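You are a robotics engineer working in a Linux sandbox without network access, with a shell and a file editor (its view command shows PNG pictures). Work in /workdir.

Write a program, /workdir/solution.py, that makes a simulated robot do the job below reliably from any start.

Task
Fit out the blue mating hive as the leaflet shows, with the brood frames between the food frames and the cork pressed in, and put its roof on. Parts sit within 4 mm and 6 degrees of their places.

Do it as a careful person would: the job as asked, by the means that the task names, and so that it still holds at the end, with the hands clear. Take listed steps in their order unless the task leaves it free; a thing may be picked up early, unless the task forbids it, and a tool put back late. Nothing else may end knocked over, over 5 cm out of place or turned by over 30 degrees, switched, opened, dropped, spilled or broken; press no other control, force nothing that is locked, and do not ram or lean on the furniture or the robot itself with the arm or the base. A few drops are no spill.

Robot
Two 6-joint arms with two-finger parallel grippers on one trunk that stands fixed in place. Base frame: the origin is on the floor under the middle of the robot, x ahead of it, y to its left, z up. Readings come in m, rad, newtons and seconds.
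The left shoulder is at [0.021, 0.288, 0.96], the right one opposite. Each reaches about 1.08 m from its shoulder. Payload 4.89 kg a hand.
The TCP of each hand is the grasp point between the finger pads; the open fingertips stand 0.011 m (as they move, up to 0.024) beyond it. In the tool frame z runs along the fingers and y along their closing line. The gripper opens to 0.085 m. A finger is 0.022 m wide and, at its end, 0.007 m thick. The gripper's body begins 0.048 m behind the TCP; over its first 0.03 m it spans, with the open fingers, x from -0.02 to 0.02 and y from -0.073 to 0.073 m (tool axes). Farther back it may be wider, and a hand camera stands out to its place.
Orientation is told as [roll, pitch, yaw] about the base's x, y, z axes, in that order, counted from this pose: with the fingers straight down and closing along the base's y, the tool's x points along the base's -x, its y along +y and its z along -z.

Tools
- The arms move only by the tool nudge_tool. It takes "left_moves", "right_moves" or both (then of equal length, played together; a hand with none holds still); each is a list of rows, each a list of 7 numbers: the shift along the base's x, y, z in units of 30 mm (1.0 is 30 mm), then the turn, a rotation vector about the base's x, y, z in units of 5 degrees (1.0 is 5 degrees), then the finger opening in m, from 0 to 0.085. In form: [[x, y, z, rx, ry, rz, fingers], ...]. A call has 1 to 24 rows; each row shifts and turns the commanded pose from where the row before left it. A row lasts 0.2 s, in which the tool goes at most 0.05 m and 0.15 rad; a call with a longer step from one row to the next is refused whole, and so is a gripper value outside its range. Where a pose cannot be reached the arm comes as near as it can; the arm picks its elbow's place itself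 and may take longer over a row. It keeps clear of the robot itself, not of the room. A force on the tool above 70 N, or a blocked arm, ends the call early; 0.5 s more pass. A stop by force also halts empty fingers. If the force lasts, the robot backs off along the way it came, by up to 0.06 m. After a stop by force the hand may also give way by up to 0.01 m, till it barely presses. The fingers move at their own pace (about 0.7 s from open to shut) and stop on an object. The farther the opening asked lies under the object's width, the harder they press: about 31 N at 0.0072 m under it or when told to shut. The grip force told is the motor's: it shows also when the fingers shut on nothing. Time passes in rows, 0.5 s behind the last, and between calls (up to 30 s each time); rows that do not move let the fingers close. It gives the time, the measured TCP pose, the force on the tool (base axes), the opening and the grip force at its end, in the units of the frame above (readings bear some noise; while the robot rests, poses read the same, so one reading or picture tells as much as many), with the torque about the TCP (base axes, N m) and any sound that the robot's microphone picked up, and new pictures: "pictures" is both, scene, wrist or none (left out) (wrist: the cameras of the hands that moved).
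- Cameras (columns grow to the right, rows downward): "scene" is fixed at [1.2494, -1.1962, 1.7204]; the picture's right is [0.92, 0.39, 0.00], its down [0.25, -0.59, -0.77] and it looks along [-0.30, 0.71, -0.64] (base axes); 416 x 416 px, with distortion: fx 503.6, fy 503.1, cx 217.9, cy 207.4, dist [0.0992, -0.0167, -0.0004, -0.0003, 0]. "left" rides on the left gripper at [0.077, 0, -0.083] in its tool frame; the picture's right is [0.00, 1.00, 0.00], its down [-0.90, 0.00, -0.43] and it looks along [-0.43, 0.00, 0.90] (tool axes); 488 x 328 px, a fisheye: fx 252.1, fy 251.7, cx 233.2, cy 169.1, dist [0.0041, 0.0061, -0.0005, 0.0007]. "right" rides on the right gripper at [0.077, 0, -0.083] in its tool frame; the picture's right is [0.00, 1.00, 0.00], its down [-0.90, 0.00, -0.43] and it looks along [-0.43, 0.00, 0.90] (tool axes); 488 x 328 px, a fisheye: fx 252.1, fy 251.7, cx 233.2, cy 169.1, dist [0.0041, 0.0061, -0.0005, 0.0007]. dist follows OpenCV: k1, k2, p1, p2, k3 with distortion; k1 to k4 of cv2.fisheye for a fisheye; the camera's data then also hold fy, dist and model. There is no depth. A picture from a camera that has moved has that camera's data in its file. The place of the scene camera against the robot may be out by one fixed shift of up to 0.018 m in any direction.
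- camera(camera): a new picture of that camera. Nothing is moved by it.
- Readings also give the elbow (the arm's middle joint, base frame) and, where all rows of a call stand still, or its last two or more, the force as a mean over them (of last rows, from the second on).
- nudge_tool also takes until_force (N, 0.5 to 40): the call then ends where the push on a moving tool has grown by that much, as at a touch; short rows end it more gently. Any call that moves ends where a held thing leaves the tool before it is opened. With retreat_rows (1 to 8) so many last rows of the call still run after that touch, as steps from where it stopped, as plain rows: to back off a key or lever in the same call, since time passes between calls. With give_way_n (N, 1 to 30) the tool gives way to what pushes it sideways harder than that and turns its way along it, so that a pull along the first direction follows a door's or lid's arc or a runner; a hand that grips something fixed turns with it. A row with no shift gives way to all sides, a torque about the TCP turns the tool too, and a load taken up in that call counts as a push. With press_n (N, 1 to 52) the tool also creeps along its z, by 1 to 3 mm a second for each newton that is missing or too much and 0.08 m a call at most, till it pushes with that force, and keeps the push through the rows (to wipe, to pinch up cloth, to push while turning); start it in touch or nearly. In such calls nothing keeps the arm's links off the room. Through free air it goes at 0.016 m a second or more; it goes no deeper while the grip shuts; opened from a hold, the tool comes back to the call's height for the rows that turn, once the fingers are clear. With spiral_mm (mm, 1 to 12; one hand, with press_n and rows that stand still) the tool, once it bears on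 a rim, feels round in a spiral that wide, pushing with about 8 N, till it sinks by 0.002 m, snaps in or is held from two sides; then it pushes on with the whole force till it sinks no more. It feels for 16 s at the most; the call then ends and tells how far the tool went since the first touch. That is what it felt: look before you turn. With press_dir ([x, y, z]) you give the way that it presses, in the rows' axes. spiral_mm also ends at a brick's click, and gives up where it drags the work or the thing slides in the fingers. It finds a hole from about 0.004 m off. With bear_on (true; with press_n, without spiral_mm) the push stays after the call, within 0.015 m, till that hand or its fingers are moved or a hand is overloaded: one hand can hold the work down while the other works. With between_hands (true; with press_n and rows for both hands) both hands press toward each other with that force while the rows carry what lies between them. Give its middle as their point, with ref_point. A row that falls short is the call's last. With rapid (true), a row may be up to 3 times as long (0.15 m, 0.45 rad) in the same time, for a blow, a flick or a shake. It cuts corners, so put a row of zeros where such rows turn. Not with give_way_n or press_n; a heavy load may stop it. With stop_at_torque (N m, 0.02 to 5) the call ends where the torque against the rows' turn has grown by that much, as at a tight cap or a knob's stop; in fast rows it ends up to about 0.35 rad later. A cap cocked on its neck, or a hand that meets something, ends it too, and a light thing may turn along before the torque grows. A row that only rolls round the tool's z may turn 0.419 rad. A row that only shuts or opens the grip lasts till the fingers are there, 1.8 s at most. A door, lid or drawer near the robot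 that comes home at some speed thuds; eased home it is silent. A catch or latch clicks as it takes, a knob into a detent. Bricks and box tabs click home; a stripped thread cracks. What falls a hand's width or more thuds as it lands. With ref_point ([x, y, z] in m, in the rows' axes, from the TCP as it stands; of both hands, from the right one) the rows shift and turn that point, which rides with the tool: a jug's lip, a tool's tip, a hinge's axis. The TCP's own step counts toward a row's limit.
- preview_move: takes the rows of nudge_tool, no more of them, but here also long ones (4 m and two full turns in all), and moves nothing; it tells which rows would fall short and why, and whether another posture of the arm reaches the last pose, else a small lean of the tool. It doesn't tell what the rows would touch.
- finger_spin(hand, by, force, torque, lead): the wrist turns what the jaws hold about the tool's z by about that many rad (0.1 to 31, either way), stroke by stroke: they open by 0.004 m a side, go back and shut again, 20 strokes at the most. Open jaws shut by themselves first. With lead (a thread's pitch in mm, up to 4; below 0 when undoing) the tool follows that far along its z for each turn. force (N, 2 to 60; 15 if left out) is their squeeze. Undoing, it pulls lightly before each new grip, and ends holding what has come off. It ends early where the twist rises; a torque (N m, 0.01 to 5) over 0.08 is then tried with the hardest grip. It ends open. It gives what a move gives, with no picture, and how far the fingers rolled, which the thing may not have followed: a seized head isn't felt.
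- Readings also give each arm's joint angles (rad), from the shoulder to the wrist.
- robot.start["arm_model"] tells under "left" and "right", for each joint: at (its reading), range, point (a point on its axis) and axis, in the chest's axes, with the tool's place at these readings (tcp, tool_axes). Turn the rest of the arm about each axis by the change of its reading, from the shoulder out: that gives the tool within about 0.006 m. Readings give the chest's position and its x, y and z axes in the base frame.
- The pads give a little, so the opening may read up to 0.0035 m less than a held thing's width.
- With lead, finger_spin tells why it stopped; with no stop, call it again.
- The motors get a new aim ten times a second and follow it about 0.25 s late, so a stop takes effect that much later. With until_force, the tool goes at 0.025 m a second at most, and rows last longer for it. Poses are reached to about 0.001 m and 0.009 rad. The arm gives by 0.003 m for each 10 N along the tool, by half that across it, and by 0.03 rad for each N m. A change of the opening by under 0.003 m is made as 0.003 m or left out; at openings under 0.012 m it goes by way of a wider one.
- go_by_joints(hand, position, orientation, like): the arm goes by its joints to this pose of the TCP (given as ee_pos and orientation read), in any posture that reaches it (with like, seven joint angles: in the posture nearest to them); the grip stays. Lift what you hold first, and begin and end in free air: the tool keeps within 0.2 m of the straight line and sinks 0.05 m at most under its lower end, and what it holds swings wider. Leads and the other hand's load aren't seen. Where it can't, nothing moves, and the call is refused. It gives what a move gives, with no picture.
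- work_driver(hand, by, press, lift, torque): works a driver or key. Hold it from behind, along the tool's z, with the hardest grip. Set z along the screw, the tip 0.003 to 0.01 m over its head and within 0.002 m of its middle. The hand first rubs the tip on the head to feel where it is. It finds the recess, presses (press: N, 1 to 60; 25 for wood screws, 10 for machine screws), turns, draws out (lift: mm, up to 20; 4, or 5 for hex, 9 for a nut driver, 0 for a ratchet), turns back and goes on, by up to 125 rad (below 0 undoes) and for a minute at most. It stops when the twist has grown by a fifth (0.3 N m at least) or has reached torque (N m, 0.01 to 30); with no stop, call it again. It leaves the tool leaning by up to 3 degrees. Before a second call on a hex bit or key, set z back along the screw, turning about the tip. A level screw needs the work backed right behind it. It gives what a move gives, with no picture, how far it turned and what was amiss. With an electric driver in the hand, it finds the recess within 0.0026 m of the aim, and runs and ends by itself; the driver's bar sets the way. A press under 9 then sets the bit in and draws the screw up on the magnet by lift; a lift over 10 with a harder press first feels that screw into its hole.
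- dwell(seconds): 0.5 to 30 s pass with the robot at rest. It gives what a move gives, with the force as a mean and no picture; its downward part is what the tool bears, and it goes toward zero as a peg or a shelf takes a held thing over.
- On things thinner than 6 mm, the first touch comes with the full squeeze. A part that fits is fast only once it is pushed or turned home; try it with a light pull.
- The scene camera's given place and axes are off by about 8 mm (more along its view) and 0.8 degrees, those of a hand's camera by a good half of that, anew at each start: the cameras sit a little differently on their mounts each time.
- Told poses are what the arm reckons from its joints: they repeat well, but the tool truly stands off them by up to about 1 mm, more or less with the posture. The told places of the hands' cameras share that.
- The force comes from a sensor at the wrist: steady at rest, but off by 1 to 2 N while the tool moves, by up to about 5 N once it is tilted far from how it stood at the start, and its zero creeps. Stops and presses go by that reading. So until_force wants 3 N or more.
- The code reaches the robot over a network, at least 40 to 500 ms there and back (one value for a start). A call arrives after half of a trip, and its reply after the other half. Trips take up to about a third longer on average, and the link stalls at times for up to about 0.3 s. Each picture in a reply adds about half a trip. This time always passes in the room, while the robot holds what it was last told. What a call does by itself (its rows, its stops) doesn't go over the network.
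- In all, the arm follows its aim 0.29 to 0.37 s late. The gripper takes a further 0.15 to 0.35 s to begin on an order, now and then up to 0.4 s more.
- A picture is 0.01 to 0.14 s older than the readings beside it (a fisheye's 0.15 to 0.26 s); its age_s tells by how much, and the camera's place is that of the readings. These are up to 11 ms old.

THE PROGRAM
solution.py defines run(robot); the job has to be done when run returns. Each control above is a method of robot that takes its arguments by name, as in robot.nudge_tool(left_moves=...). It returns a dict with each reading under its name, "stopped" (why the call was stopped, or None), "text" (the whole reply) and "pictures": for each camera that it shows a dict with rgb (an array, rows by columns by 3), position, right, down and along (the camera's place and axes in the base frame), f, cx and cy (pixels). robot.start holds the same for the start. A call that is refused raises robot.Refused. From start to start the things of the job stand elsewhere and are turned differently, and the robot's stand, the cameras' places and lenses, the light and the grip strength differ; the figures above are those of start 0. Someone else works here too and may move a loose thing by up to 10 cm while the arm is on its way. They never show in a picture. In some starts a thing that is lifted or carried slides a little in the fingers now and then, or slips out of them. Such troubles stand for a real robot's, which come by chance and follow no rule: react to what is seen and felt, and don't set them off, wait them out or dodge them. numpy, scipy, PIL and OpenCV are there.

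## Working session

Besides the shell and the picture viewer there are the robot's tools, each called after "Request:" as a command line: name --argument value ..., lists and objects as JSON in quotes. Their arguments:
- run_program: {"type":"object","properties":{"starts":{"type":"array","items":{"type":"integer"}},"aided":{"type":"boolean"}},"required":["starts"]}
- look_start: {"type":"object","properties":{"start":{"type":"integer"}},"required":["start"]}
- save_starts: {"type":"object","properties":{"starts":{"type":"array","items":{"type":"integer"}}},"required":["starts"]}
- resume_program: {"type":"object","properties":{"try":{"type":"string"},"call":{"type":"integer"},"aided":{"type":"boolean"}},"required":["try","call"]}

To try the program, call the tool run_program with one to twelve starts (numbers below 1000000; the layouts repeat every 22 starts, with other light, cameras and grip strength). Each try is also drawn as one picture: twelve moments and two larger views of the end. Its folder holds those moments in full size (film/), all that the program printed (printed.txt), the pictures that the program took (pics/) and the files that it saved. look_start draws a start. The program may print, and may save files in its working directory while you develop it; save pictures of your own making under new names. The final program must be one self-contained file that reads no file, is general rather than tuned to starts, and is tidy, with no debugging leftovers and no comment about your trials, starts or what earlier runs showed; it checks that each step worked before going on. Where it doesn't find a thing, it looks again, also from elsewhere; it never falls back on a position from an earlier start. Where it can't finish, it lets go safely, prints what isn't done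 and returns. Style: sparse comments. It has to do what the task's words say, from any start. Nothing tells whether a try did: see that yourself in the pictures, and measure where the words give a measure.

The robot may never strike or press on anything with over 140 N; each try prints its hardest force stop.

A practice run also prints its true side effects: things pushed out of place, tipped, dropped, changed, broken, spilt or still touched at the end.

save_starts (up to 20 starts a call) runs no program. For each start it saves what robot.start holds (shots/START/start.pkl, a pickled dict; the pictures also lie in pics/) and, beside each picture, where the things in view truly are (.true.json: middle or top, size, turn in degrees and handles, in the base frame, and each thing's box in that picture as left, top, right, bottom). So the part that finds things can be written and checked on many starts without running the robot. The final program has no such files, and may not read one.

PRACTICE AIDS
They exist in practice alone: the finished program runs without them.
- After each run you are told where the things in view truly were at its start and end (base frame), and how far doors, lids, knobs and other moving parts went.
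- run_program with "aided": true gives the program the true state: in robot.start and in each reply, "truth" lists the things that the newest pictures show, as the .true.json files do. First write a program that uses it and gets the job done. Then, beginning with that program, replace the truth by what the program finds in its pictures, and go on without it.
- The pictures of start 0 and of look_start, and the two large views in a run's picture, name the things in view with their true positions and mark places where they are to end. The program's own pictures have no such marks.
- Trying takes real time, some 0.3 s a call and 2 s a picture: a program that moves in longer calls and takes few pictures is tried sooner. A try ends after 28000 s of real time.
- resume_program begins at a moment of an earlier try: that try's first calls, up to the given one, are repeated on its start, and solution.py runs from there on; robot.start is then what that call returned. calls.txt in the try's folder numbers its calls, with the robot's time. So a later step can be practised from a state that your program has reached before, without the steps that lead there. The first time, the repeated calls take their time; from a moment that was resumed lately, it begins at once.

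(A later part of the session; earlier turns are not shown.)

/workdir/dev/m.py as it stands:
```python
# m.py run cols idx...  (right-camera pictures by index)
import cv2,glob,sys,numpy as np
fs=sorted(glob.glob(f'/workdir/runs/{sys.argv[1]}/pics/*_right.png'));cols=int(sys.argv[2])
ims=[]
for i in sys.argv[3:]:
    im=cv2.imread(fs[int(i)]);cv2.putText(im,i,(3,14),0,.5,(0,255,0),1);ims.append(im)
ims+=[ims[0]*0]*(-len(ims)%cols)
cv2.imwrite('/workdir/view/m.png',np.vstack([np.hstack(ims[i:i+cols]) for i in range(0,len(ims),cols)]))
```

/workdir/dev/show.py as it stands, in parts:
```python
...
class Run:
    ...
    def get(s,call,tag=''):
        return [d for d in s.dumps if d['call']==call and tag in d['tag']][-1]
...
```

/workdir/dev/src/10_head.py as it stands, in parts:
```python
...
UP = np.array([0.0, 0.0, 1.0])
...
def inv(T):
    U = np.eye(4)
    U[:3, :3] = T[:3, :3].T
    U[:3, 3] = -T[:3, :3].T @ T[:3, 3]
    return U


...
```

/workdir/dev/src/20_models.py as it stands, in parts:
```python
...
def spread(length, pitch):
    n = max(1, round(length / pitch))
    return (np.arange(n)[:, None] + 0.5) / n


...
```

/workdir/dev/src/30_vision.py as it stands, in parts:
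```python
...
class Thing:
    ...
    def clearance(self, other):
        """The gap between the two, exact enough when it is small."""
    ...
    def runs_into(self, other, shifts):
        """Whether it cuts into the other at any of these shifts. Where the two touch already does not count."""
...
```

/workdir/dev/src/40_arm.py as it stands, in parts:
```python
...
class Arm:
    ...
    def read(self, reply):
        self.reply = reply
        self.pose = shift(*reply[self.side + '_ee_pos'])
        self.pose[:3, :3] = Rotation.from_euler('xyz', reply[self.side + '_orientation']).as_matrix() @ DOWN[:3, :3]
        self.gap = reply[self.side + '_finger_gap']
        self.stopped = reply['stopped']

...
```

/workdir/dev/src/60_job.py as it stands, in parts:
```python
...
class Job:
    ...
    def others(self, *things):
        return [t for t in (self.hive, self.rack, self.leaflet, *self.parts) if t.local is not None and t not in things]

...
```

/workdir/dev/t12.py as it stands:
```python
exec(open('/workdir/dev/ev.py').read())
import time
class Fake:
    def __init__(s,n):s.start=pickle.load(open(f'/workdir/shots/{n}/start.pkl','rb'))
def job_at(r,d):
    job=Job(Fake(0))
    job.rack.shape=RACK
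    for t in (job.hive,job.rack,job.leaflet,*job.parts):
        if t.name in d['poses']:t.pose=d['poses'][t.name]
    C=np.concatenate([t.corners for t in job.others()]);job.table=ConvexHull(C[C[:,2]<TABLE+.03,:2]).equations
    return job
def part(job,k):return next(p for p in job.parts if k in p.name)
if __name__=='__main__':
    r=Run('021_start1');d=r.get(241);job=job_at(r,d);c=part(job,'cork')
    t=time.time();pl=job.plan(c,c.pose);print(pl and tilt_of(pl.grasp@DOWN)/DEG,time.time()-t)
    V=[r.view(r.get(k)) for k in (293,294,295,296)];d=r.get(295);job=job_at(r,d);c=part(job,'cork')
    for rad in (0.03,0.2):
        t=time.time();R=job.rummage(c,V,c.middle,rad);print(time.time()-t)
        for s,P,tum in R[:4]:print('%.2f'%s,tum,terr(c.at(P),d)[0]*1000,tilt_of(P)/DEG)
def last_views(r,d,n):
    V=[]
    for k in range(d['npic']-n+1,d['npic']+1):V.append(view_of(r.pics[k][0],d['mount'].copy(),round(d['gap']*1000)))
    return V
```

Request:
run_program --starts '[201,202,203,204,205,206,207,208,209,210,211,212]'

```text
start 201: the program ran to its end; ended at 763 s after 274 calls; force stops 0; side effects: none; picture: runs/039_start201/film.png
truly, at the start (base frame, m): hive body middle [0.862, -0.239, 0.809], turned 157.0 degrees; frame feeder middle [0.704, -0.073, 0.813], turned -44.0 degrees; queen excluder middle [0.671, -0.041, 0.811], turned -44.0 degrees; food frame middle [0.561, 0.064, 0.814], turned -44.0 degrees; brood frame middle [0.617, 0.01, 0.814], turned -44.0 degrees; brood frame middle [0.646, -0.017, 0.814], turned -44.0 degrees; food frame middle [0.589, 0.037, 0.814], turned -44.0 degrees; feeder lid middle [0.542, -0.16, 0.764], turned -33.0 degrees; entrance slide middle [0.523, -0.093, 0.786], turned -44.0 degrees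; inner cover middle [0.957, -0.573, 0.765], turned -38.0 degrees; queen cell holder middle [0.54, -0.06, 0.769], turned -168.0 degrees; hive roof middle [1.11, -0.457, 0.782], turned -49.0 degrees; vent cork middle [0.491, -0.014, 0.762], turned -44.0 degrees; frame rack middle [0.597, -0.047, 0.795], turned -44.0 degrees
truly, at the end (base frame, m): hive body middle [0.861, -0.24, 0.809], turned 157.0 degrees; frame feeder middle [0.92, -0.28, 0.817], turned 157.0 degrees; queen excluder middle [0.895, -0.27, 0.815], turned 157.0 degrees; food frame middle [0.79, -0.224, 0.818], turned 157.0 degrees; brood frame middle [0.817, -0.237, 0.818], turned 157.0 degrees; brood frame middle [0.847, -0.249, 0.818], turned 157.0 degrees; food frame middle [0.876, -0.26, 0.818], turned 157.0 degrees; feeder lid middle [0.919, -0.279, 0.856], turned 157.0 degrees; entrance slide middle [0.883, -0.189, 0.788], turned 157.0 degrees; inner cover middle [0.857, -0.252, 0.881], turned 157.0 degrees; queen cell holder middle [0.792, -0.259, 0.875], turned 4.0 degrees; hive roof middle [0.857, -0.252, 0.892], turned -23.0 degrees; vent cork middle [0.912, -0.275, 0.882], turned 113.0 degrees; frame rack middle [0.597, -0.047, 0.795], turned -44.0 degrees

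start 202: the program ran to its end; ended at 1786 s after 334 calls; force stops 0; side effects: none; picture: runs/039_start202/film.png
truly, at the start (base frame, m): hive body middle [0.835, -0.276, 0.809], turned 17.0 degrees; frame feeder middle [0.724, -0.077, 0.813], turned -40.0 degrees; queen excluder middle [0.688, -0.048, 0.811], turned -40.0 degrees; food frame middle [0.571, 0.049, 0.814], turned -40.0 degrees; brood frame middle [0.631, -0.001, 0.814], turned -40.0 degrees; brood frame middle [0.662, -0.026, 0.814], turned -40.0 degrees; food frame middle [0.601, 0.024, 0.814], turned -40.0 degrees; feeder lid middle [0.633, -0.207, 0.764], turned -159.0 degrees; entrance slide middle [0.545, -0.111, 0.786], turned -40.0 degrees; inner cover middle [1.018, -0.594, 0.765], turned -36.0 degrees; queen cell holder middle [0.451, -0.063, 0.769], turned 89.0 degrees; hive roof middle [1.116, -0.46, 0.782], turned -36.0 degrees; vent cork middle [0.507, -0.034, 0.762], turned -40.0 degrees; frame rack middle [0.616, -0.059, 0.795], turned -40.0 degrees
truly, at the end (base frame, m): hive body middle [0.835, -0.276, 0.809], turned 17.0 degrees; frame feeder middle [0.763, -0.284, 0.817], turned 17.0 degrees; queen excluder middle [0.789, -0.275, 0.815], turned 17.0 degrees; food frame middle [0.63, 0.011, 0.814], turned -44.0 degrees; brood frame middle [0.69, -0.039, 0.814], turned -44.0 degrees; brood frame middle [0.84, -0.261, 0.818], turned 17.0 degrees; food frame middle [0.659, -0.016, 0.814], turned -44.0 degrees; feeder lid middle [0.763, -0.283, 0.856], turned -163.0 degrees; entrance slide middle [0.851, -0.329, 0.788], turned 17.0 degrees; inner cover middle [1.018, -0.594, 0.765], turned -36.0 degrees; queen cell holder middle [0.458, -0.064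, 0.753], turned 62.0 degrees; hive roof middle [1.116, -0.46, 0.782], turned -36.0 degrees; vent cork middle [0.558, -0.067, 0.762], turned -44.0 degrees; frame rack middle [0.666, -0.099, 0.795], turned -44.0 degrees
Stopped: no grip reaches the second brood frame. Not fitted: second brood frame, first food frame, second food frame, inner cover, queen cell holder, cork, roof.

start 203: the program ran to its end; ended at 635 s after 240 calls; force stops 0; side effects: none; picture: runs/039_start203/film.png
truly, at the start (base frame, m): hive body middle [0.768, -0.356, 0.809], turned 64.0 degrees; frame feeder middle [0.654, -0.161, 0.813], turned -42.0 degrees; queen excluder middle [0.62, -0.13, 0.811], turned -42.0 degrees; food frame middle [0.507, -0.028, 0.814], turned -42.0 degrees; brood frame middle [0.565, -0.08, 0.814], turned -42.0 degrees; brood frame middle [0.594, -0.107, 0.814], turned -42.0 degrees; food frame middle [0.536, -0.054, 0.814], turned -42.0 degrees; feeder lid middle [0.567, -0.247, 0.764], turned -23.0 degrees; entrance slide middle [0.473, -0.186, 0.786], turned -42.0 degrees; inner cover middle [0.935, -0.664, 0.765], turned 128.0 degrees; queen cell holder middle [0.525, -0.198, 0.769], turned 162.0 degrees; hive roof middle [1.097, -0.504, 0.782], turned -26.0 degrees; vent cork middle [0.439, -0.108, 0.762], turned -42.0 degrees; frame rack middle [0.547, -0.138, 0.795], turned -42.0 degrees; yellow t-shirt middle [0.831, 0.235, 0.777], its own corners (two of the hem, then the upper outer ends) [[0.81, 0.208, 0.747], [0.841, 0.221, 0.746], [0.934, 0.217, 0.746], [0.744, 0.287, 0.75]], the middle of its top edge [0.845, 0.28, 0.747], 19% lying open
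truly, at the end (base frame, m): hive body middle [0.767, -0.356, 0.809], turned 64.0 degrees; frame feeder middle [0.724, -0.413, 0.817], turned 64.0 degrees; queen excluder middle [0.735, -0.389, 0.815], turned 64.0 degrees; food frame middle [0.787, -0.286, 0.818], turned 64.0 degrees; brood frame middle [0.76, -0.341, 0.818], turned 63.0 degrees; brood frame middle [0.773, -0.314, 0.818], turned 64.0 degrees; food frame middle [0.746, -0.369, 0.818], turned 63.0 degrees; feeder lid middle [0.724, -0.414, 0.856], turned 64.0 degrees; entrance slide middle [0.817, -0.38, 0.788], turned 64.0 degrees; inner cover middle [0.756, -0.351, 0.881], turned 64.0 degrees; queen cell holder middle [0.752, -0.286, 0.875], turned -134.0 degrees; hive roof middle [0.755, -0.351, 0.892], turned -116.0 degrees; vent cork middle [0.729, -0.405, 0.882], turned 23.0 degrees; frame rack middle [0.547, -0.138, 0.795], turned -42.0 degrees

start 204: the program ran to its end; ended at 1294 s after 352 calls; force stops 0; side effects: none; picture: runs/039_start204/film.png
truly, at the start (base frame, m): hive body middle [0.795, -0.306, 0.809], turned 117.0 degrees; frame feeder middle [0.686, -0.113, 0.813], turned -45.0 degrees; queen excluder middle [0.653, -0.08, 0.811], turned -45.0 degrees; food frame middle [0.546, 0.027, 0.814], turned -45.0 degrees; brood frame middle [0.601, -0.028, 0.814], turned -45.0 degrees; brood frame middle [0.629, -0.056, 0.814], turned -45.0 degrees; food frame middle [0.573, -0.001, 0.814], turned -45.0 degrees; feeder lid middle [0.521, -0.236, 0.762], turned 163.0 degrees; entrance slide middle [0.504, -0.129, 0.786], turned -45.0 degrees; inner cover middle [0.941, -0.561, 0.765], turned -46.0 degrees; queen cell holder middle [0.485, -0.157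, 0.769], turned -121.0 degrees; hive roof middle [1.091, -0.444, 0.782], turned -36.0 degrees; vent cork middle [0.474, -0.049, 0.762], turned -45.0 degrees; frame rack middle [0.58, -0.085, 0.795], turned -45.0 degrees
truly, at the end (base frame, m): hive body middle [0.795, -0.306, 0.809], turned 117.0 degrees; frame feeder middle [0.814, -0.374, 0.817], turned -63.0 degrees; queen excluder middle [0.802, -0.349, 0.815], turned 117.0 degrees; food frame middle [0.75, -0.248, 0.818], turned 117.0 degrees; brood frame middle [0.765, -0.275, 0.818], turned 117.0 degrees; brood frame middle [0.778, -0.303, 0.818], turned 117.0 degrees; food frame middle [0.792, -0.331, 0.818], turned 117.0 degrees; feeder lid middle [0.814, -0.374, 0.856], turned 117.0 degrees; entrance slide middle [0.844, -0.28, 0.788], turned 117.0 degrees; inner cover middle [0.783, -0.311, 0.881], turned 117.0 degrees; queen cell holder middle [0.728, -0.275, 0.875], turned -2.0 degrees; hive roof middle [0.782, -0.311, 0.892], turned -63.0 degrees; vent cork middle [0.81, -0.364, 0.882], turned 89.0 degrees; frame rack middle [0.578, -0.086, 0.795], turned -45.0 degrees

start 205: the program ran to its end; ended at 668 s after 254 calls; force stops 0; side effects: none; picture: runs/039_start205/film.png
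truly, at the start (base frame, m): hive body middle [0.857, -0.16, 0.809], turned 82.0 degrees; frame feeder middle [0.733, -0.03, 0.813], turned -46.0 degrees; queen excluder middle [0.701, 0.003, 0.811], turned -46.0 degrees; food frame middle [0.595, 0.111, 0.814], turned -46.0 degrees; brood frame middle [0.649, 0.056, 0.814], turned -46.0 degrees; brood frame middle [0.677, 0.028, 0.814], turned -46.0 degrees; food frame middle [0.622, 0.084, 0.814], turned -46.0 degrees; feeder lid middle [0.595, -0.169, 0.762], turned 131.0 degrees; entrance slide middle [0.551, -0.044, 0.786], turned -46.0 degrees; inner cover middle [1.007, -0.481, 0.765], turned -61.0 degrees; queen cell holder middle [0.563, -0.096, 0.769], turned -97.0 degrees; hive roof middle [1.099, -0.284, 0.782], turned -50.0 degrees; vent cork middle [0.522, 0.036, 0.762], turned -46.0 degrees; frame rack middle [0.628, -0.001, 0.795], turned -46.0 degrees
truly, at the end (base frame, m): hive body middle [0.857, -0.159, 0.809], turned 82.0 degrees; frame feeder middle [0.834, -0.226, 0.817], turned 82.0 degrees; queen excluder middle [0.837, -0.2, 0.815], turned 82.0 degrees; food frame middle [0.854, -0.087, 0.818], turned 82.0 degrees; brood frame middle [0.85, -0.117, 0.818], turned 81.0 degrees; brood frame middle [0.845, -0.148, 0.818], turned 82.0 degrees; food frame middle [0.84, -0.179, 0.818], turned 82.0 degrees; feeder lid middle [0.834, -0.226, 0.856], turned -98.0 degrees; entrance slide middle [0.912, -0.167, 0.788], turned 82.0 degrees; inner cover middle [0.843, -0.158, 0.881], turned 82.0 degrees; queen cell holder middle [0.819, -0.097, 0.875], turned -14.0 degrees; hive roof middle [0.843, -0.158, 0.892], turned -98.0 degrees; vent cork middle [0.835, -0.218, 0.882], turned 40.0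 degrees

start 206: the program ran to its end; ended at 5298 s after 689 calls; force stops 0; side effects: none; picture: runs/039_start206/film.png
truly, at the start (base frame, m): hive body middle [0.815, -0.343, 0.809], turned -47.0 degrees; frame feeder middle [0.721, -0.148, 0.813], turned -45.0 degrees; queen excluder middle [0.689, -0.116, 0.811], turned -45.0 degrees; food frame middle [0.581, -0.008, 0.814], turned -45.0 degrees; brood frame middle [0.636, -0.064, 0.814], turned -45.0 degrees; brood frame middle [0.664, -0.091, 0.814], turned -45.0 degrees; food frame middle [0.609, -0.036, 0.814], turned -45.0 degrees; feeder lid middle [0.646, -0.246, 0.764], turned -112.0 degrees; entrance slide middle [0.54, -0.165, 0.786], turned -45.0 degrees; inner cover middle [0.995, -0.628, 0.765], turned -49.0 degrees; queen cell holder middle [0.545, -0.253, 0.761], turned -107.0 degrees; hive roof middle [1.079, -0.423, 0.78], turned 42.0 degrees; vent cork middle [0.509, -0.085, 0.762], turned -45.0 degrees; frame rack middle [0.615, -0.12, 0.795], turned -45.0 degrees
truly, at the end (base frame, m): hive body middle [0.815, -0.343, 0.809], turned -47.0 degrees; frame feeder middle [0.778, -0.283, 0.817], turned -47.0 degrees; queen excluder middle [0.796, -0.302, 0.815], turned -47.0 degrees; food frame middle [0.581, -0.008, 0.814], turned -45.0 degrees; brood frame middle [0.636, -0.063, 0.814], turned -45.0 degrees; brood frame middle [0.738, -0.158, 0.864], turned -41.0 degrees; food frame middle [0.609, -0.036, 0.814], turned -45.0 degrees; feeder lid middle [0.778, -0.283, 0.856], turned -47.0 degrees; entrance slide middle [0.775, -0.381, 0.788], turned -48.0 degrees; inner cover middle [0.995, -0.628, 0.765], turned -49.0 degrees; queen cell holder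 middle [0.545, -0.253, 0.761], turned -107.0 degrees; hive roof middle [1.079, -0.423, 0.78], turned 42.0 degrees; vent cork middle [0.509, -0.085, 0.762], turned -45.0 degrees; frame rack middle [0.615, -0.12, 0.795], turned -45.0 degrees
Stopped: the first brood frame was not gripped. Not fitted: first brood frame, second brood frame, first food frame, second food frame, inner cover, queen cell holder, cork, roof.

start 207: the program ran to its end; ended at 692 s after 261 calls; force stops 0; side effects: none; picture: runs/039_start207/film.png
truly, at the start (base frame, m): hive body middle [0.801, -0.268, 0.809], turned -84.0 degrees; frame feeder middle [0.721, -0.078, 0.813], turned -45.0 degrees; queen excluder middle [0.689, -0.045, 0.811], turned -45.0 degrees; food frame middle [0.581, 0.062, 0.814], turned -45.0 degrees; brood frame middle [0.636, 0.007, 0.814], turned -45.0 degrees; brood frame middle [0.664, -0.02, 0.814], turned -45.0 degrees; food frame middle [0.609, 0.035, 0.814], turned -45.0 degrees; feeder lid middle [0.59, -0.183, 0.764], turned -173.0 degrees; entrance slide middle [0.54, -0.094, 0.786], turned -45.0 degrees; inner cover middle [0.968, -0.546, 0.765], turned -47.0 degrees; queen cell holder middle [0.66, -0.141, 0.769], turned -55.0 degrees; hive roof middle [1.103, -0.371, 0.781], turned 136.0 degrees; vent cork middle [0.509, -0.014, 0.762], turned -45.0 degrees; frame rack middle [0.615, -0.049, 0.795], turned -45.0 degrees
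truly, at the end (base frame, m): hive body middle [0.803, -0.268, 0.809], turned -85.0 degrees; frame feeder middle [0.809, -0.196, 0.817], turned -85.0 degrees; queen excluder middle [0.813, -0.223, 0.815], turned -84.0 degrees; food frame middle [0.823, -0.338, 0.818], turned -85.0 degrees; brood frame middle [0.819, -0.307, 0.818], turned -84.0 degrees; brood frame middle [0.816, -0.277, 0.818], turned -85.0 degrees; food frame middle [0.814, -0.245, 0.818], turned -85.0 degrees; feeder lid middle [0.809, -0.196, 0.856], turned 95.0 degrees; entrance slide middle [0.748, -0.273, 0.788], turned -85.0 degrees; inner cover middle [0.817, -0.267, 0.881], turned -84.0 degrees; queen cell holder middle [0.854, -0.321, 0.875], turned -139.0 degrees; hive roof middle [0.817, -0.268, 0.892], turned 95.0 degrees; vent cork middle [0.811, -0.207, 0.882], turned -127.0 degrees; frame rack middle [0.615, -0.049, 0.795], turned -45.0 degrees

start 208: the program ran to its end; ended at 698 s after 255 calls; force stops 0; side effects: none; picture: runs/039_start208/film.png
truly, at the start (base frame, m): hive body middle [0.882, -0.209, 0.809], turned 34.0 degrees; frame feeder middle [0.721, -0.078, 0.813], turned -45.0 degrees; queen excluder middle [0.689, -0.045, 0.811], turned -45.0 degrees; food frame middle [0.581, 0.062, 0.814], turned -45.0 degrees; brood frame middle [0.636, 0.007, 0.814], turned -45.0 degrees; brood frame middle [0.664, -0.021, 0.814], turned -45.0 degrees; food frame middle [0.609, 0.035, 0.814], turned -45.0 degrees; feeder lid middle [0.581, -0.14, 0.764], turned -41.0 degrees; entrance slide middle [0.54, -0.094, 0.786], turned -45.0 degrees; inner cover middle [0.94, -0.515, 0.765], turned 140.0 degrees; queen cell holder middle [0.458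, -0.037, 0.769], turned -49.0 degrees; hive roof middle [1.089, -0.35, 0.78], turned 163.0 degrees; vent cork middle [0.526, -0.011, 0.762], turned 20.0 degrees; frame rack middle [0.615, -0.049, 0.795], turned -45.0 degrees
truly, at the end (base frame, m): hive body middle [0.882, -0.208, 0.809], turned 34.0 degrees; frame feeder middle [0.817, -0.236, 0.817], turned 34.0 degrees; queen excluder middle [0.839, -0.221, 0.815], turned 33.0 degrees; food frame middle [0.935, -0.157, 0.818], turned -146.0 degrees; brood frame middle [0.909, -0.174, 0.818], turned 34.0 degrees; brood frame middle [0.883, -0.191, 0.818], turned 34.0 degrees; food frame middle [0.857, -0.209, 0.818], turned 34.0 degrees; feeder lid middle [0.817, -0.236, 0.856], turned -146.0 degrees; entrance slide middle [0.913, -0.254, 0.788], turned 34.0 degrees; inner cover middle [0.874, -0.197, 0.881], turned 34.0 degrees; queen cell holder middle [0.903, -0.138, 0.875], turned -15.0 degrees; hive roof middle [0.874, -0.196, 0.892], turned -146.0 degrees; vent cork middle [0.825, -0.23, 0.882], turned 50.0 degrees; frame rack middle [0.615, -0.049, 0.795], turned -45.0 degrees

start 209: the program ran to its end; ended at 793 s after 272 calls; force stops 0; side effects: none; picture: runs/039_start209/film.png
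truly, at the start (base frame, m): hive body middle [0.818, -0.24, 0.809], turned 49.0 degrees; frame feeder middle [0.758, -0.044, 0.813], turned -44.0 degrees; queen excluder middle [0.725, -0.012, 0.811], turned -44.0 degrees; food frame middle [0.616, 0.094, 0.814], turned -44.0 degrees; brood frame middle [0.672, 0.039, 0.814], turned -44.0 degrees; brood frame middle [0.7, 0.012, 0.814], turned -44.0 degrees; food frame middle [0.644, 0.067, 0.814], turned -44.0 degrees; feeder lid middle [0.677, -0.169, 0.764], turned 82.0 degrees; entrance slide middle [0.576, -0.063, 0.786], turned -44.0 degrees; inner cover middle [0.977, -0.449, 0.765], turned -39.0 degrees; queen cell holder middle [0.538, -0.066, 0.769], turned 81.0 degrees; hive roof middle [1.101, -0.347, 0.782], turned -39.0 degrees; vent cork middle [0.545, 0.017, 0.762], turned -44.0 degrees; frame rack middle [0.651, -0.017, 0.795], turned -44.0 degrees
truly, at the end (base frame, m): hive body middle [0.817, -0.24, 0.809], turned 49.0 degrees; frame feeder middle [0.762, -0.285, 0.817], turned 50.0 degrees; queen excluder middle [0.779, -0.265, 0.815], turned 49.0 degrees; food frame middle [0.855, -0.177, 0.818], turned 50.0 degrees; brood frame middle [0.834, -0.2, 0.818], turned 50.0 degrees; brood frame middle [0.814, -0.224, 0.818], turned 49.0 degrees; food frame middle [0.793, -0.248, 0.818], turned 49.0 degrees; feeder lid middle [0.762, -0.285, 0.856], turned -130.0 degrees; entrance slide middle [0.859, -0.275, 0.788], turned 49.0 degrees; inner cover middle [0.807, -0.23, 0.881], turned 49.0 degrees; queen cell holder middle [0.819, -0.167, 0.875], turned 131.0 degrees; hive roof middle [0.808, -0.231, 0.892], turned 49.0 degrees; vent cork middle [0.768, -0.276, 0.882], turned 7.0 degrees

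start 210: the program ran to its end; ended at 731 s after 256 calls; force stops 0; side effects: none; picture: runs/039_start210/film.png
truly, at the start (base frame, m): hive body middle [0.718, -0.356, 0.809], turned 107.0 degrees; frame feeder middle [0.644, -0.146, 0.813], turned -42.0 degrees; queen excluder middle [0.61, -0.116, 0.811], turned -42.0 degrees; food frame middle [0.496, -0.015, 0.814], turned -42.0 degrees; brood frame middle [0.554, -0.067, 0.814], turned -42.0 degrees; brood frame middle [0.584, -0.092, 0.814], turned -42.0 degrees; food frame middle [0.525, -0.041, 0.814], turned -42.0 degrees; feeder lid middle [0.545, -0.248, 0.764], turned 165.0 degrees; entrance slide middle [0.464, -0.173, 0.786], turned -42.0 degrees; inner cover middle [0.946, -0.628, 0.765], turned -64.0 degrees; queen cell holder middle [0.489, -0.139, 0.769], turned 142.0 degrees; hive roof middle [1.096, -0.555, 0.782], turned -64.0 degrees; vent cork middle [0.429, -0.095, 0.762], turned -42.0 degrees; frame rack middle [0.537, -0.124, 0.795], turned -42.0 degrees
truly, at the end (base frame, m): hive body middle [0.717, -0.356, 0.809], turned 107.0 degrees; frame feeder middle [0.725, -0.427, 0.817], turned 107.0 degrees; queen excluder middle [0.717, -0.402, 0.815], turned 107.0 degrees; food frame middle [0.684, -0.292, 0.818], turned 107.0 degrees; brood frame middle [0.702, -0.351, 0.818], turned 107.0 degrees; brood frame middle [0.694, -0.32, 0.818], turned 107.0 degrees; food frame middle [0.711, -0.38, 0.818], turned 107.0 degrees; feeder lid middle [0.725, -0.428, 0.856], turned -73.0 degrees; entrance slide middle [0.771, -0.34, 0.788], turned 107.0 degrees; inner cover middle [0.705, -0.361, 0.881], turned 107.0 degrees; queen cell holder middle [0.658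, -0.316, 0.875], turned -110.0 degrees; hive roof middle [0.705, -0.361, 0.892], turned -73.0 degrees; vent cork middle [0.722, -0.418, 0.882], turned 81.0 degrees; frame rack middle [0.537, -0.124, 0.795], turned -42.0 degrees

start 211: the program ran to its end; ended at 767 s after 296 calls; force stops 0; side effects: none; picture: runs/039_start211/film.png
truly, at the start (base frame, m): hive body middle [0.758, -0.367, 0.809], turned 48.0 degrees; frame feeder middle [0.651, -0.148, 0.813], turned -45.0 degrees; queen excluder middle [0.618, -0.116, 0.811], turned -45.0 degrees; food frame middle [0.511, -0.008, 0.814], turned -45.0 degrees; brood frame middle [0.566, -0.064, 0.814], turned -45.0 degrees; brood frame middle [0.593, -0.091, 0.814], turned -45.0 degrees; food frame middle [0.538, -0.036, 0.814], turned -45.0 degrees; feeder lid middle [0.504, -0.276, 0.763], turned -27.0 degrees; entrance slide middle [0.469, -0.165, 0.786], turned -45.0 degrees; inner cover middle [0.938, -0.676, 0.765], turned 136.0 degrees; queen cell holder middle [0.444, -0.218, 0.761], turned 127.0 degrees; hive roof middle [1.115, -0.553, 0.782], turned 171.0 degrees; vent cork middle [0.438, -0.085, 0.762], turned -45.0 degrees; frame rack middle [0.544, -0.12, 0.795], turned -45.0 degrees
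truly, at the end (base frame, m): hive body middle [0.756, -0.366, 0.809], turned 48.0 degrees; frame feeder middle [0.699, -0.41, 0.817], turned 48.0 degrees; queen excluder middle [0.717, -0.389, 0.815], turned 48.0 degrees; food frame middle [0.794, -0.304, 0.818], turned 48.0 degrees; brood frame middle [0.774, -0.327, 0.818], turned 48.0 degrees; brood frame middle [0.753, -0.35, 0.818], turned 48.0 degrees; food frame middle [0.732, -0.373, 0.818], turned 48.0 degrees; feeder lid middle [0.699, -0.41, 0.856], turned 49.0 degrees; entrance slide middle [0.798, -0.403, 0.788], turned 49.0 degrees; inner cover middle [0.746, -0.358, 0.881], turned 48.0 degrees; queen cell holder middle [0.761, -0.294, 0.875], turned 179.0 degrees; hive roof middle [0.747, -0.357, 0.892], turned -132.0 degrees; vent cork middle [0.706, -0.403, 0.882], turned 3.0 degrees; frame rack middle [0.544, -0.12, 0.795], turned -45.0 degrees

start 212: the program ran to its end; ended at 1924 s after 349 calls; force stops 0; side effects: none; picture: runs/039_start212/film.png
truly, at the start (base frame, m): hive body middle [0.838, -0.313, 0.809], turned 67.0 degrees; frame feeder middle [0.721, -0.148, 0.813], turned -45.0 degrees; queen excluder middle [0.689, -0.116, 0.811], turned -45.0 degrees; food frame middle [0.581, -0.008, 0.814], turned -45.0 degrees; brood frame middle [0.636, -0.064, 0.814], turned -45.0 degrees; brood frame middle [0.664, -0.091, 0.814], turned -45.0 degrees; food frame middle [0.609, -0.036, 0.814], turned -45.0 degrees; feeder lid middle [0.631, -0.247, 0.764], turned 168.0 degrees; entrance slide middle [0.54, -0.165, 0.786], turned -45.0 degrees; inner cover middle [0.989, -0.638, 0.765], turned -45.0 degrees; queen cell holder middle [0.433, -0.103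, 0.753], turned 36.0 degrees; hive roof middle [1.107, -0.522, 0.782], turned -45.0 degrees; vent cork middle [0.509, -0.085, 0.762], turned -45.0 degrees; frame rack middle [0.615, -0.12, 0.795], turned -45.0 degrees
truly, at the end (base frame, m): hive body middle [0.837, -0.312, 0.809], turned 67.0 degrees; frame feeder middle [0.799, -0.372, 0.817], turned -114.0 degrees; queen excluder middle [0.808, -0.347, 0.815], turned 67.0 degrees; food frame middle [0.583, -0.008, 0.814], turned -45.0 degrees; brood frame middle [0.829, -0.298, 0.818], turned 67.0 degrees; brood frame middle [0.841, -0.269, 0.818], turned 66.0 degrees; food frame middle [0.708, -0.14, 0.763], turned -88.0 degrees; feeder lid middle [0.798, -0.372, 0.856], turned -114.0 degrees; entrance slide middle [0.889, -0.334, 0.788], turned 66.0 degrees; inner cover middle [0.989, -0.638, 0.765], turned -45.0 degrees; queen cell holder middle [0.433, -0.103, 0.753], turned 36.0 degrees; hive roof middle [1.107, -0.522, 0.782], turned -45.0 degrees; vent cork middle [0.511, -0.085, 0.762], turned -44.0 degrees; frame rack middle [0.616, -0.12, 0.795], turned -45.0 degrees
Stopped: the arm did not get where it was sent. Not fitted: first food frame, second food frame, inner cover, queen cell holder, cork, roof.
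```

```bash
cd /workdir; cat dev/sum.py; python3 dev/sum.py 039
```

```text
import sys,glob,re
for d in sorted(glob.glob('/workdir/runs/'+sys.argv[1]+'*')):
    out=[];txt=open(d+'/log.txt').read()
    for l in txt.split('\n'):
        c=l.split(']')[0][1:]
        if m:=re.search(r'fetched (.*) True',l):out.append('|'+''.join(w[:2] for w in m[1].split()[-3:]))
        elif m:=re.search(r'lower stopped (\w+) part-seat \[(.*?)\]',l):out.append('%.0f'%float(m[2].split()[2]))
        elif 'NOT SEATED' in l:out.append(f'NS@{c}')
        elif m:=re.search(r'(?:attempt|free_hand|find) TROUBLE (.*)',l):out.append(f'<<{m[1]}@{c}>>')
        elif m:=re.search(r'(?:install|survey) HOPELESS (.*)',l):out.append(f'<<<{m[1]}@{c}>>>')
        elif 'set down' in l:out.append(f'setdown@{c}')
        elif m:=re.search(r'\] found .*err \[(.*?)\].*truetilt (\d+)',l):out.append(f'found@{c}(e%.0f,t{m[2]})'%max(abs(float(x)) for x in m[1].split()))
        elif 'INJECT' in l:out.append(f'INJ@{c}')
        elif 'pushed' in l:out.append('push')
        elif 'dragged' in l:out.append('drag')
        elif 'plan NONE' in l:out.append('noplan')
        elif m:=re.search(r'pressed cork (.*)',l):out.append('p'+m[1][0])
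        elif 'out of reach' in l:out.append(f'OOR@{c}')
        elif 'sound' in l:out.append(f'snd@{c}')
        elif re.match(r'\w*Error',l):out.append(l[:80])
    o=' '.join(out)
    for a,b in (('it slipped out of the fingers','slip'),('is no longer where it was','gone'),('lies the wrong way','regr'),('lies out of the way','far'),('no grip reaches the','nogrip'),('was not gripped','notgr'),('does not sit right','nosit'),('noplan noplan','noplan'),('the ',''),('entrance ',''),('queen cell ',''),(' frame',''),('<<','<'),('>>','>')):o=o.replace(a,b)
    out=[' '.join(x for x in re.split(r' (?=\|)',o) if len(sys.argv)>2 or not re.fullmatch(r'\|\w+( -?\d+){0,4}( pT)?',x))]
    print(d.split('/')[-1],' '.join(out),'DONE' if 'SEATED roof' in txt and 'Traceback' not in txt else 'FAILED')
039_start201 |co 1 pT noplan drag <roof far@250> DONE
039_start202 |sebrfr <slip@107> noplan drag <nogrip second brood@130> noplan drag <nogrip second brood@150> noplan drag <nogrip second brood@170> noplan drag <nogrip second brood@190> noplan drag <nogrip second brood@210> noplan drag <nogrip second brood@231> noplan drag <nogrip second brood@251> noplan drag <nogrip second brood@271> noplan drag <nogrip second brood@292> noplan drag <nogrip second brood@313> noplan drag <nogrip second brood@333> <<nogrip second brood@333>> FAILED
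039_start203  DONE
039_start204 |fe <slip@34> noplan |fe -37 setdown@64 <feeder regr@64> |sefofr <slip@201> noplan |sefofr -6 setdown@231 <second food regr@231> DONE
039_start205  DONE
039_start206 |fibrfr <slip@100> noplan <first brood gone@152> noplan <first brood notgr@210> noplan <first brood notgr@266> noplan <first brood gone@313> noplan <first brood notgr@368> noplan <first brood notgr@425> noplan <first brood notgr@480> noplan <first brood notgr@530> noplan <first brood notgr@584> noplan <first brood gone@632> noplan <first brood notgr@688> <<first brood notgr@688>> FAILED
039_start207 |co 2 pT drag <roof far@239> DONE
039_start208  DONE
039_start209 |fibrfr <slip@92> |co 3 pT noplan drag <roof far@249> DONE
039_start210  DONE
039_start211 |ro 15 16 15 15 15 15 14 15 14 NS@273 <roof nosit@273> DONE
039_start212 |fe <slip@34> |fifofr <slip@148> noplan <arm did not get where it was sent@168> noplan <arm did not get where it was sent@185> noplan <arm did not get where it was sent@202> noplan <arm did not get where it was sent@219> noplan <arm did not get where it was sent@236> noplan <arm did not get where it was sent@255> noplan <arm did not get where it was sent@272> noplan <arm did not get where it was sent@291> noplan <arm did not get where it was sent@310> noplan <arm did not get where it was sent@329> noplan <arm did not get where it was sent@348> <<arm did not get where it was sent@348>> FAILED
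```

```bash
cd /workdir; cat dev/lg.sh; dev/lg.sh 039_start202 100 152 | cut -c1-220; echo; dev/lg.sh 039_start212 140 187 | cut -c1-220; grep cpu runs/039*/log.txt; ls -ld --time-style=full-iso runs/039* | cut -c30-
```

```text
#!/bin/bash
# usage: lg.sh run from to [grep]
awk -F'[][]' -v a=$2 -v b=$3 '($2+0)>=a && ($2+0)<=b' /workdir/runs/$1/log.txt | grep -E "${4:-.}" | sed 's/ at \[[^]]*\]//; s/  */ /g; s/frame //' | cut -c1-170
[100] match second brood True score 0.43 yaw -38.9 tilt 0.7
[100] plan second brood w 30 grasp yaw 0 lean 0 tip [ 0. 0. 10.] seat yaw 0 way [ 0. 0. 30.] 0.1s
[101] match second brood True score 0.57 yaw -39.3 tilt 0.4
[101] match second brood True score 0.45 yaw -39.2 tilt 0.4
[106] fetched second brood True gap 30.0
[107] ! stopped in row 4 (right hand): the held thing left the tool; [ 0.6 -0.1 -0.2] [ 645.8 -16.8 1000.6] []
[107] attempt TROUBLE it slipped out of the fingers
[112] match hive True score 0.59 yaw 17.1 tilt 0.1
[113] match second brood False score 0.12 yaw -35.7 tilt 0.4
[117] match rack True score 0.43 yaw -39.3 tilt 0.3
[117] rummage second brood r0.2 n4 35s 
[117] 0.41 False yaw -39.1 tilt 0.1 
[117] 0.28 True yaw -55.7 tilt 140.7
[124] rummage second brood r0.03 n4 28s 
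[124] 0.47 False yaw -39.1 tilt 0.9 
[124] 0.43 True yaw -39.1 tilt 1.0
[124] found second brood False yaw -39.1 tilt 0.9
[124] plan NONE second brood 546.2s
[129] press [-0.2 0.5 0. ] [655.4 -63.6 835.9] 
[130] dragged second brood [ 43.5 -41.4 0. ]
[130] attempt TROUBLE no grip reaches the second brood frame
[132] match hive True score 0.59 yaw 17.1 tilt 0.1
[138] match rack True score 0.41 yaw -39.3 tilt 0.3
[138] rummage second brood r0.2 n4 35s 
[138] 0.48 False yaw -39.3 tilt 0.5 
[138] 0.24 True yaw -56.9 tilt 175.9
[144] rummage second brood r0.03 n4 27s 
[144] 0.45 False yaw -39.2 tilt 1.0 
[144] 0.41 True yaw -39.2 tilt 1.1
[144] found second brood False yaw -39.2 tilt 1.0
[144] plan NONE second brood 496.4s
[149] press [-0.2 0.1 -0.2] [698.4 -15.7 835.3] 
[150] dragged second brood [ 43.3 -41.5 0. ]
[150] attempt TROUBLE no grip reaches the second brood frame
[152] match hive True score 0.59 yaw 17.1 tilt 0.1

[140] match hive True score 0.56 yaw 67.2 tilt 0.1
[140] match second brood True score 0.39 yaw 66.7 tilt 0.2
[140] SEATED second brood 1.4 [-0.6 0.4 0.6]
[141] match first food True score 0.36 yaw -44.7 tilt 1.0
[141] plan first food w 30 grasp yaw 180 lean 0 tip [-0. 0. 10.] seat yaw 0 way [ 0.2 0.2 30. ] 0.1s
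[142] match first food True score 0.40 yaw -44.9 tilt 1.0
[142] match first food True score 0.38 yaw -44.9 tilt 1.0
[147] fetched first food True gap 30.0
[148] ! stopped in row 11 (right hand): the held thing left the tool [-0.5 0.5 -0.3] [ 653.6 -98.3 1000.1] []
[148] attempt TROUBLE it slipped out of the fingers
[153] match hive True score 0.56 yaw 67.3 tilt 0.1
[154] match first food False score 0.06 yaw -98.2 tilt 1.1
[159] match rack True score 0.37 yaw -45.1 tilt 0.2
[159] rummage first food r0.2 n4 35s 
[159] 0.47 True yaw -87.9 tilt 89.0 
[159] 0.27 True yaw -81.6 tilt 112.3
[165] rummage first food r0.03 n4 29s 
[165] 0.45 True yaw -87.8 tilt 90.2 
[165] 0.45 True yaw -87.8 tilt 90.2
[165] found first food True yaw -87.8 tilt 90.2
[165] plan NONE first food 0.5s
[168] attempt TROUBLE the arm did not get where it was sent
[170] match hive True score 0.57 yaw 67.3 tilt 0.1
[176] match rack True score 0.44 yaw -45.0 tilt 0.1
[176] rummage first food r0.2 n4 34s 
[176] 0.44 True yaw -87.9 tilt 90.2 
[176] 0.44 True yaw -87.9 tilt 90.2
[183] rummage first food r0.03 n4 22s 
[183] 0.45 True yaw -87.7 tilt 89.8 
[183] 0.45 True yaw -87.9 tilt 90.2
[183] found first food True yaw -87.7 tilt 89.8
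[183] plan NONE first food 0.4s
[185] attempt TROUBLE the arm did not get where it was sent
[187] match hive True score 0.58 yaw 67.3 tilt 0.1
runs/039_start201/log.txt:[274] cpu 71.171940739
runs/039_start202/log.txt:[334] cpu 10115.957247331
runs/039_start203/log.txt:[240] cpu 62.264438326
runs/039_start204/log.txt:[352] cpu 581.420733523
runs/039_start205/log.txt:[254] cpu 64.559810503
runs/039_start206/log.txt:[689] cpu 3162.173809043
runs/039_start207/log.txt:[261] cpu 72.781843208
runs/039_start208/log.txt:[255] cpu 71.439365483
runs/039_start209/log.txt:[272] cpu 134.903808655
runs/039_start210/log.txt:[256] cpu 63.893828261
runs/039_start211/log.txt:[296] cpu 71.785383429
runs/039_start212/log.txt:[349] cpu 830.045963687
 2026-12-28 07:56:41.004461379 +0000 runs/039_start201
 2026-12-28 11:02:32.639960572 +0000 runs/039_start202
 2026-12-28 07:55:33.616464406 +0000 runs/039_start203
 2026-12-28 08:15:04.592411819 +0000 runs/039_start204
 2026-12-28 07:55:38.484464187 +0000 runs/039_start205
 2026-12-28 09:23:10.076228344 +0000 runs/039_start206
 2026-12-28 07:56:14.716462560 +0000 runs/039_start207
 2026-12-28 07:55:52.428463561 +0000 runs/039_start208
 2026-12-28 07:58:31.340456424 +0000 runs/039_start209
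 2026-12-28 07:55:54.428463471 +0000 runs/039_start210
 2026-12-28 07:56:33.848461701 +0000 runs/039_start211
 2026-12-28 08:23:47.408388339 +0000 runs/039_start212
```

```bash
cd /workdir; dev/lg.sh 039_start206 95 212 | cut -c1-220
```

```text
[99] fetched first brood True gap 29.9
[100] ! stopped in row 9 (right hand): the held thing left the tool; [-0.2 -0.3 -0.4] [ 770.6 -249. 1001. ] []
[100] attempt TROUBLE it slipped out of the fingers
[105] match hive True score 0.53 yaw -47.2 tilt 0.2
[106] match first brood False score 0.04 yaw -45.9 tilt 0.3
[109] rummage first brood r0.2 n3 28s 
[109] 0.42 True yaw -2.7 tilt 120.9 
[109] 0.41 True yaw 38.3 tilt 35.0
[114] rummage first brood r0.03 n4 27s 
[114] 0.23 True yaw 142.5 tilt 154.4 
[114] 0.22 True yaw 119.8 tilt 148.7
[121] rummage first brood r0.03 n4 27s 
[121] 0.14 True yaw -62.5 tilt 150.6 
[121] 0.14 True yaw 67.0 tilt 118.2
[126] match rack True score 0.44 yaw -44.9 tilt 0.1
[126] rummage first brood r0.35 n4 51s 
[126] 0.27 True yaw -92.9 tilt 153.1 
[126] 0.25 True yaw 4.2 tilt 152.9
[132] rummage first brood r0.03 n4 24s 
[132] 0.13 True yaw -26.0 tilt 148.9 
[132] 0.13 True yaw -122.1 tilt 147.8
[135] rummage first brood r0.03 n3 17s 
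[135] 0.23 True yaw -169.1 tilt 120.7 
[135] 0.20 True yaw 164.9 tilt 146.4
[141] rummage first brood r0.35 n4 55s 
[141] 0.29 True yaw -48.1 tilt 123.2 
[141] 0.28 True yaw -130.1 tilt 172.3
[146] rummage first brood r0.03 n4 31s 
[146] 0.25 True yaw -55.5 tilt 139.2 
[146] 0.24 True yaw -42.0 tilt 132.5
[150] rummage first brood r0.03 n3 22s 
[150] 0.19 True yaw 85.2 tilt 145.1 
[150] 0.19 True yaw 73.5 tilt 92.0
[150] found first brood True yaw -55.5 tilt 139.2
[150] plan NONE first brood 0.0s
[152] match first brood True score 0.34 yaw -61.1 tilt 145.1
[152] attempt TROUBLE the first brood is no longer where it was
[154] match hive True score 0.55 yaw -47.1 tilt 0.1
[159] match rack True score 0.47 yaw -44.7 tilt 0.4
[159] rummage first brood r0.2 n4 33s 
[159] 0.28 True yaw -31.1 tilt 140.5 
[159] 0.25 True yaw -56.3 tilt 145.6
[164] rummage first brood r0.03 n4 25s 
[164] 0.19 True yaw 103.6 tilt 147.7 
[164] 0.18 True yaw 120.4 tilt 149.0
[170] rummage first brood r0.03 n4 30s 
[170] 0.26 True yaw -43.3 tilt 141.4 
[170] 0.25 True yaw -64.0 tilt 149.9
[175] match rack True score 0.45 yaw -44.8 tilt 0.1
[175] rummage first brood r0.35 n4 50s 
[175] 0.30 True yaw -66.6 tilt 133.7 
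[175] 0.30 True yaw -8.4 tilt 158.7
[180] rummage first brood r0.03 n4 27s 
[180] 0.25 True yaw -57.9 tilt 139.7 
[180] 0.25 True yaw -63.5 tilt 141.1
[187] rummage first brood r0.03 n4 29s 
[187] 0.18 True yaw 45.7 tilt 32.0 
[187] 0.15 True yaw 26.6 tilt 152.8
[192] rummage first brood r0.35 n4 57s 
[192] 0.31 True yaw 139.3 tilt 159.5 
[192] 0.24 True yaw 40.3 tilt 122.4
[197] rummage first brood r0.03 n4 25s 
[197] 0.22 True yaw 160.3 tilt 154.8 
[197] 0.22 True yaw 167.6 tilt 149.2
[201] rummage first brood r0.03 n4 28s 
[201] 0.20 True yaw 173.6 tilt 145.7 
[201] 0.20 True yaw 74.4 tilt 117.9
[201] found first brood True yaw -43.3 tilt 141.4
[201] plan NONE first brood 0.0s
[204] match first brood True score 0.38 yaw -45.1 tilt 142.3
[204] match first brood True score 0.24 yaw -44.9 tilt 142.9
[210] attempt TROUBLE the first brood was not gripped
[212] match hive True score 0.55 yaw -47.1 tilt 0.1
```

```bash
cd /workdir; diff <(sed -n '/def way_out/,/def suits/p' dev/old/src_031/60_job.py) <(sed -n '/def way_out/,/def suits/p' dev/src/60_job.py); cat > dev/t30.py <<'E'
__name__='x';exec(open('/workdir/dev/t12.py').read())
r=Run('039_start202');d=r.get(124,'found');job=job_at(r,d);p=part(job,'second brood')
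print((inv(job.rack.pose)@p.pose)[:3,3]*1000)
for o in job.others(p):
    if p.clearance(o)<.02:
        path=np.r_[spread(.03,.008)*UP*.03,UP*.03+spread(.12,.008)*UP*.12]
        print(o.name,(inv(job.rack.pose)@o.pose)[:3,3]*1000,p.clearance(o)*1000,p.runs_into(o,path))
E
timeout 100 python3 dev/t30.py; cat dev/p.py | head -40; nproc; python3 dev/m.py 039_start206 3 5 8 11
```

```text
2c2
<         """A shift from the pose after which the hand, with the part or without, can go straight up; None if there is none."""
---
>         """A shift from the pose after which the hand, with the part or without, can go straight up; or None."""
6,7d5
<         edges = apply(part.pose, part.shape.edges[::2, :3]) if part else np.empty((0, 3))
<         outside = {thing: edges[thing.distance(edges) > MM] for thing in things if part}
10,13c8,11
<             path = [shift(*way * k) for k in (0.25, 0.5, 0.75)] + [shift(*way + UP * z) for z in np.arange(0, 0.12, 0.018)]
<             if (not angle or self.passable(shift(*way) @ T, load)) and all(
<                     self.clear(step @ T, opening, things + [part] * bool(part))
<                     and all((thing.distance(apply(step, points)) > -0.002).all() for thing, points in outside.items()) for step in path):
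---
>             path = np.r_[spread(length, 0.008) * way, way + spread(0.12, 0.008) * UP * 0.12]
>             if ((not angle or self.passable(shift(*way) @ T, load))
>                     and all(self.clear(shift(*step) @ T, opening, things + [part] * bool(part)) for step in path[::2])
>                     and not any(part.runs_into(thing, path) for thing in things if part)):
[-26.3  58.8  94.1]
rack [  0.0   0.0   0.0] -5.811724114293579 True
first food frame [-63.4  54.3  95.5] 16.838548738766786 False
exec(open('/workdir/dev/show.py').read())
# p.py cols zoom pad run:call:names ...
cols,z,pad=map(int,sys.argv[1:4]);ims=[]
for a in sys.argv[4:]:
    pat,call,names=a.split(':');r=Run(pat)
    for c in call.split(','):ims.append(pic(r,int(c),names.split(','),z=z,pad=pad,crop=pad>0))
tile(ims,cols)
2
```

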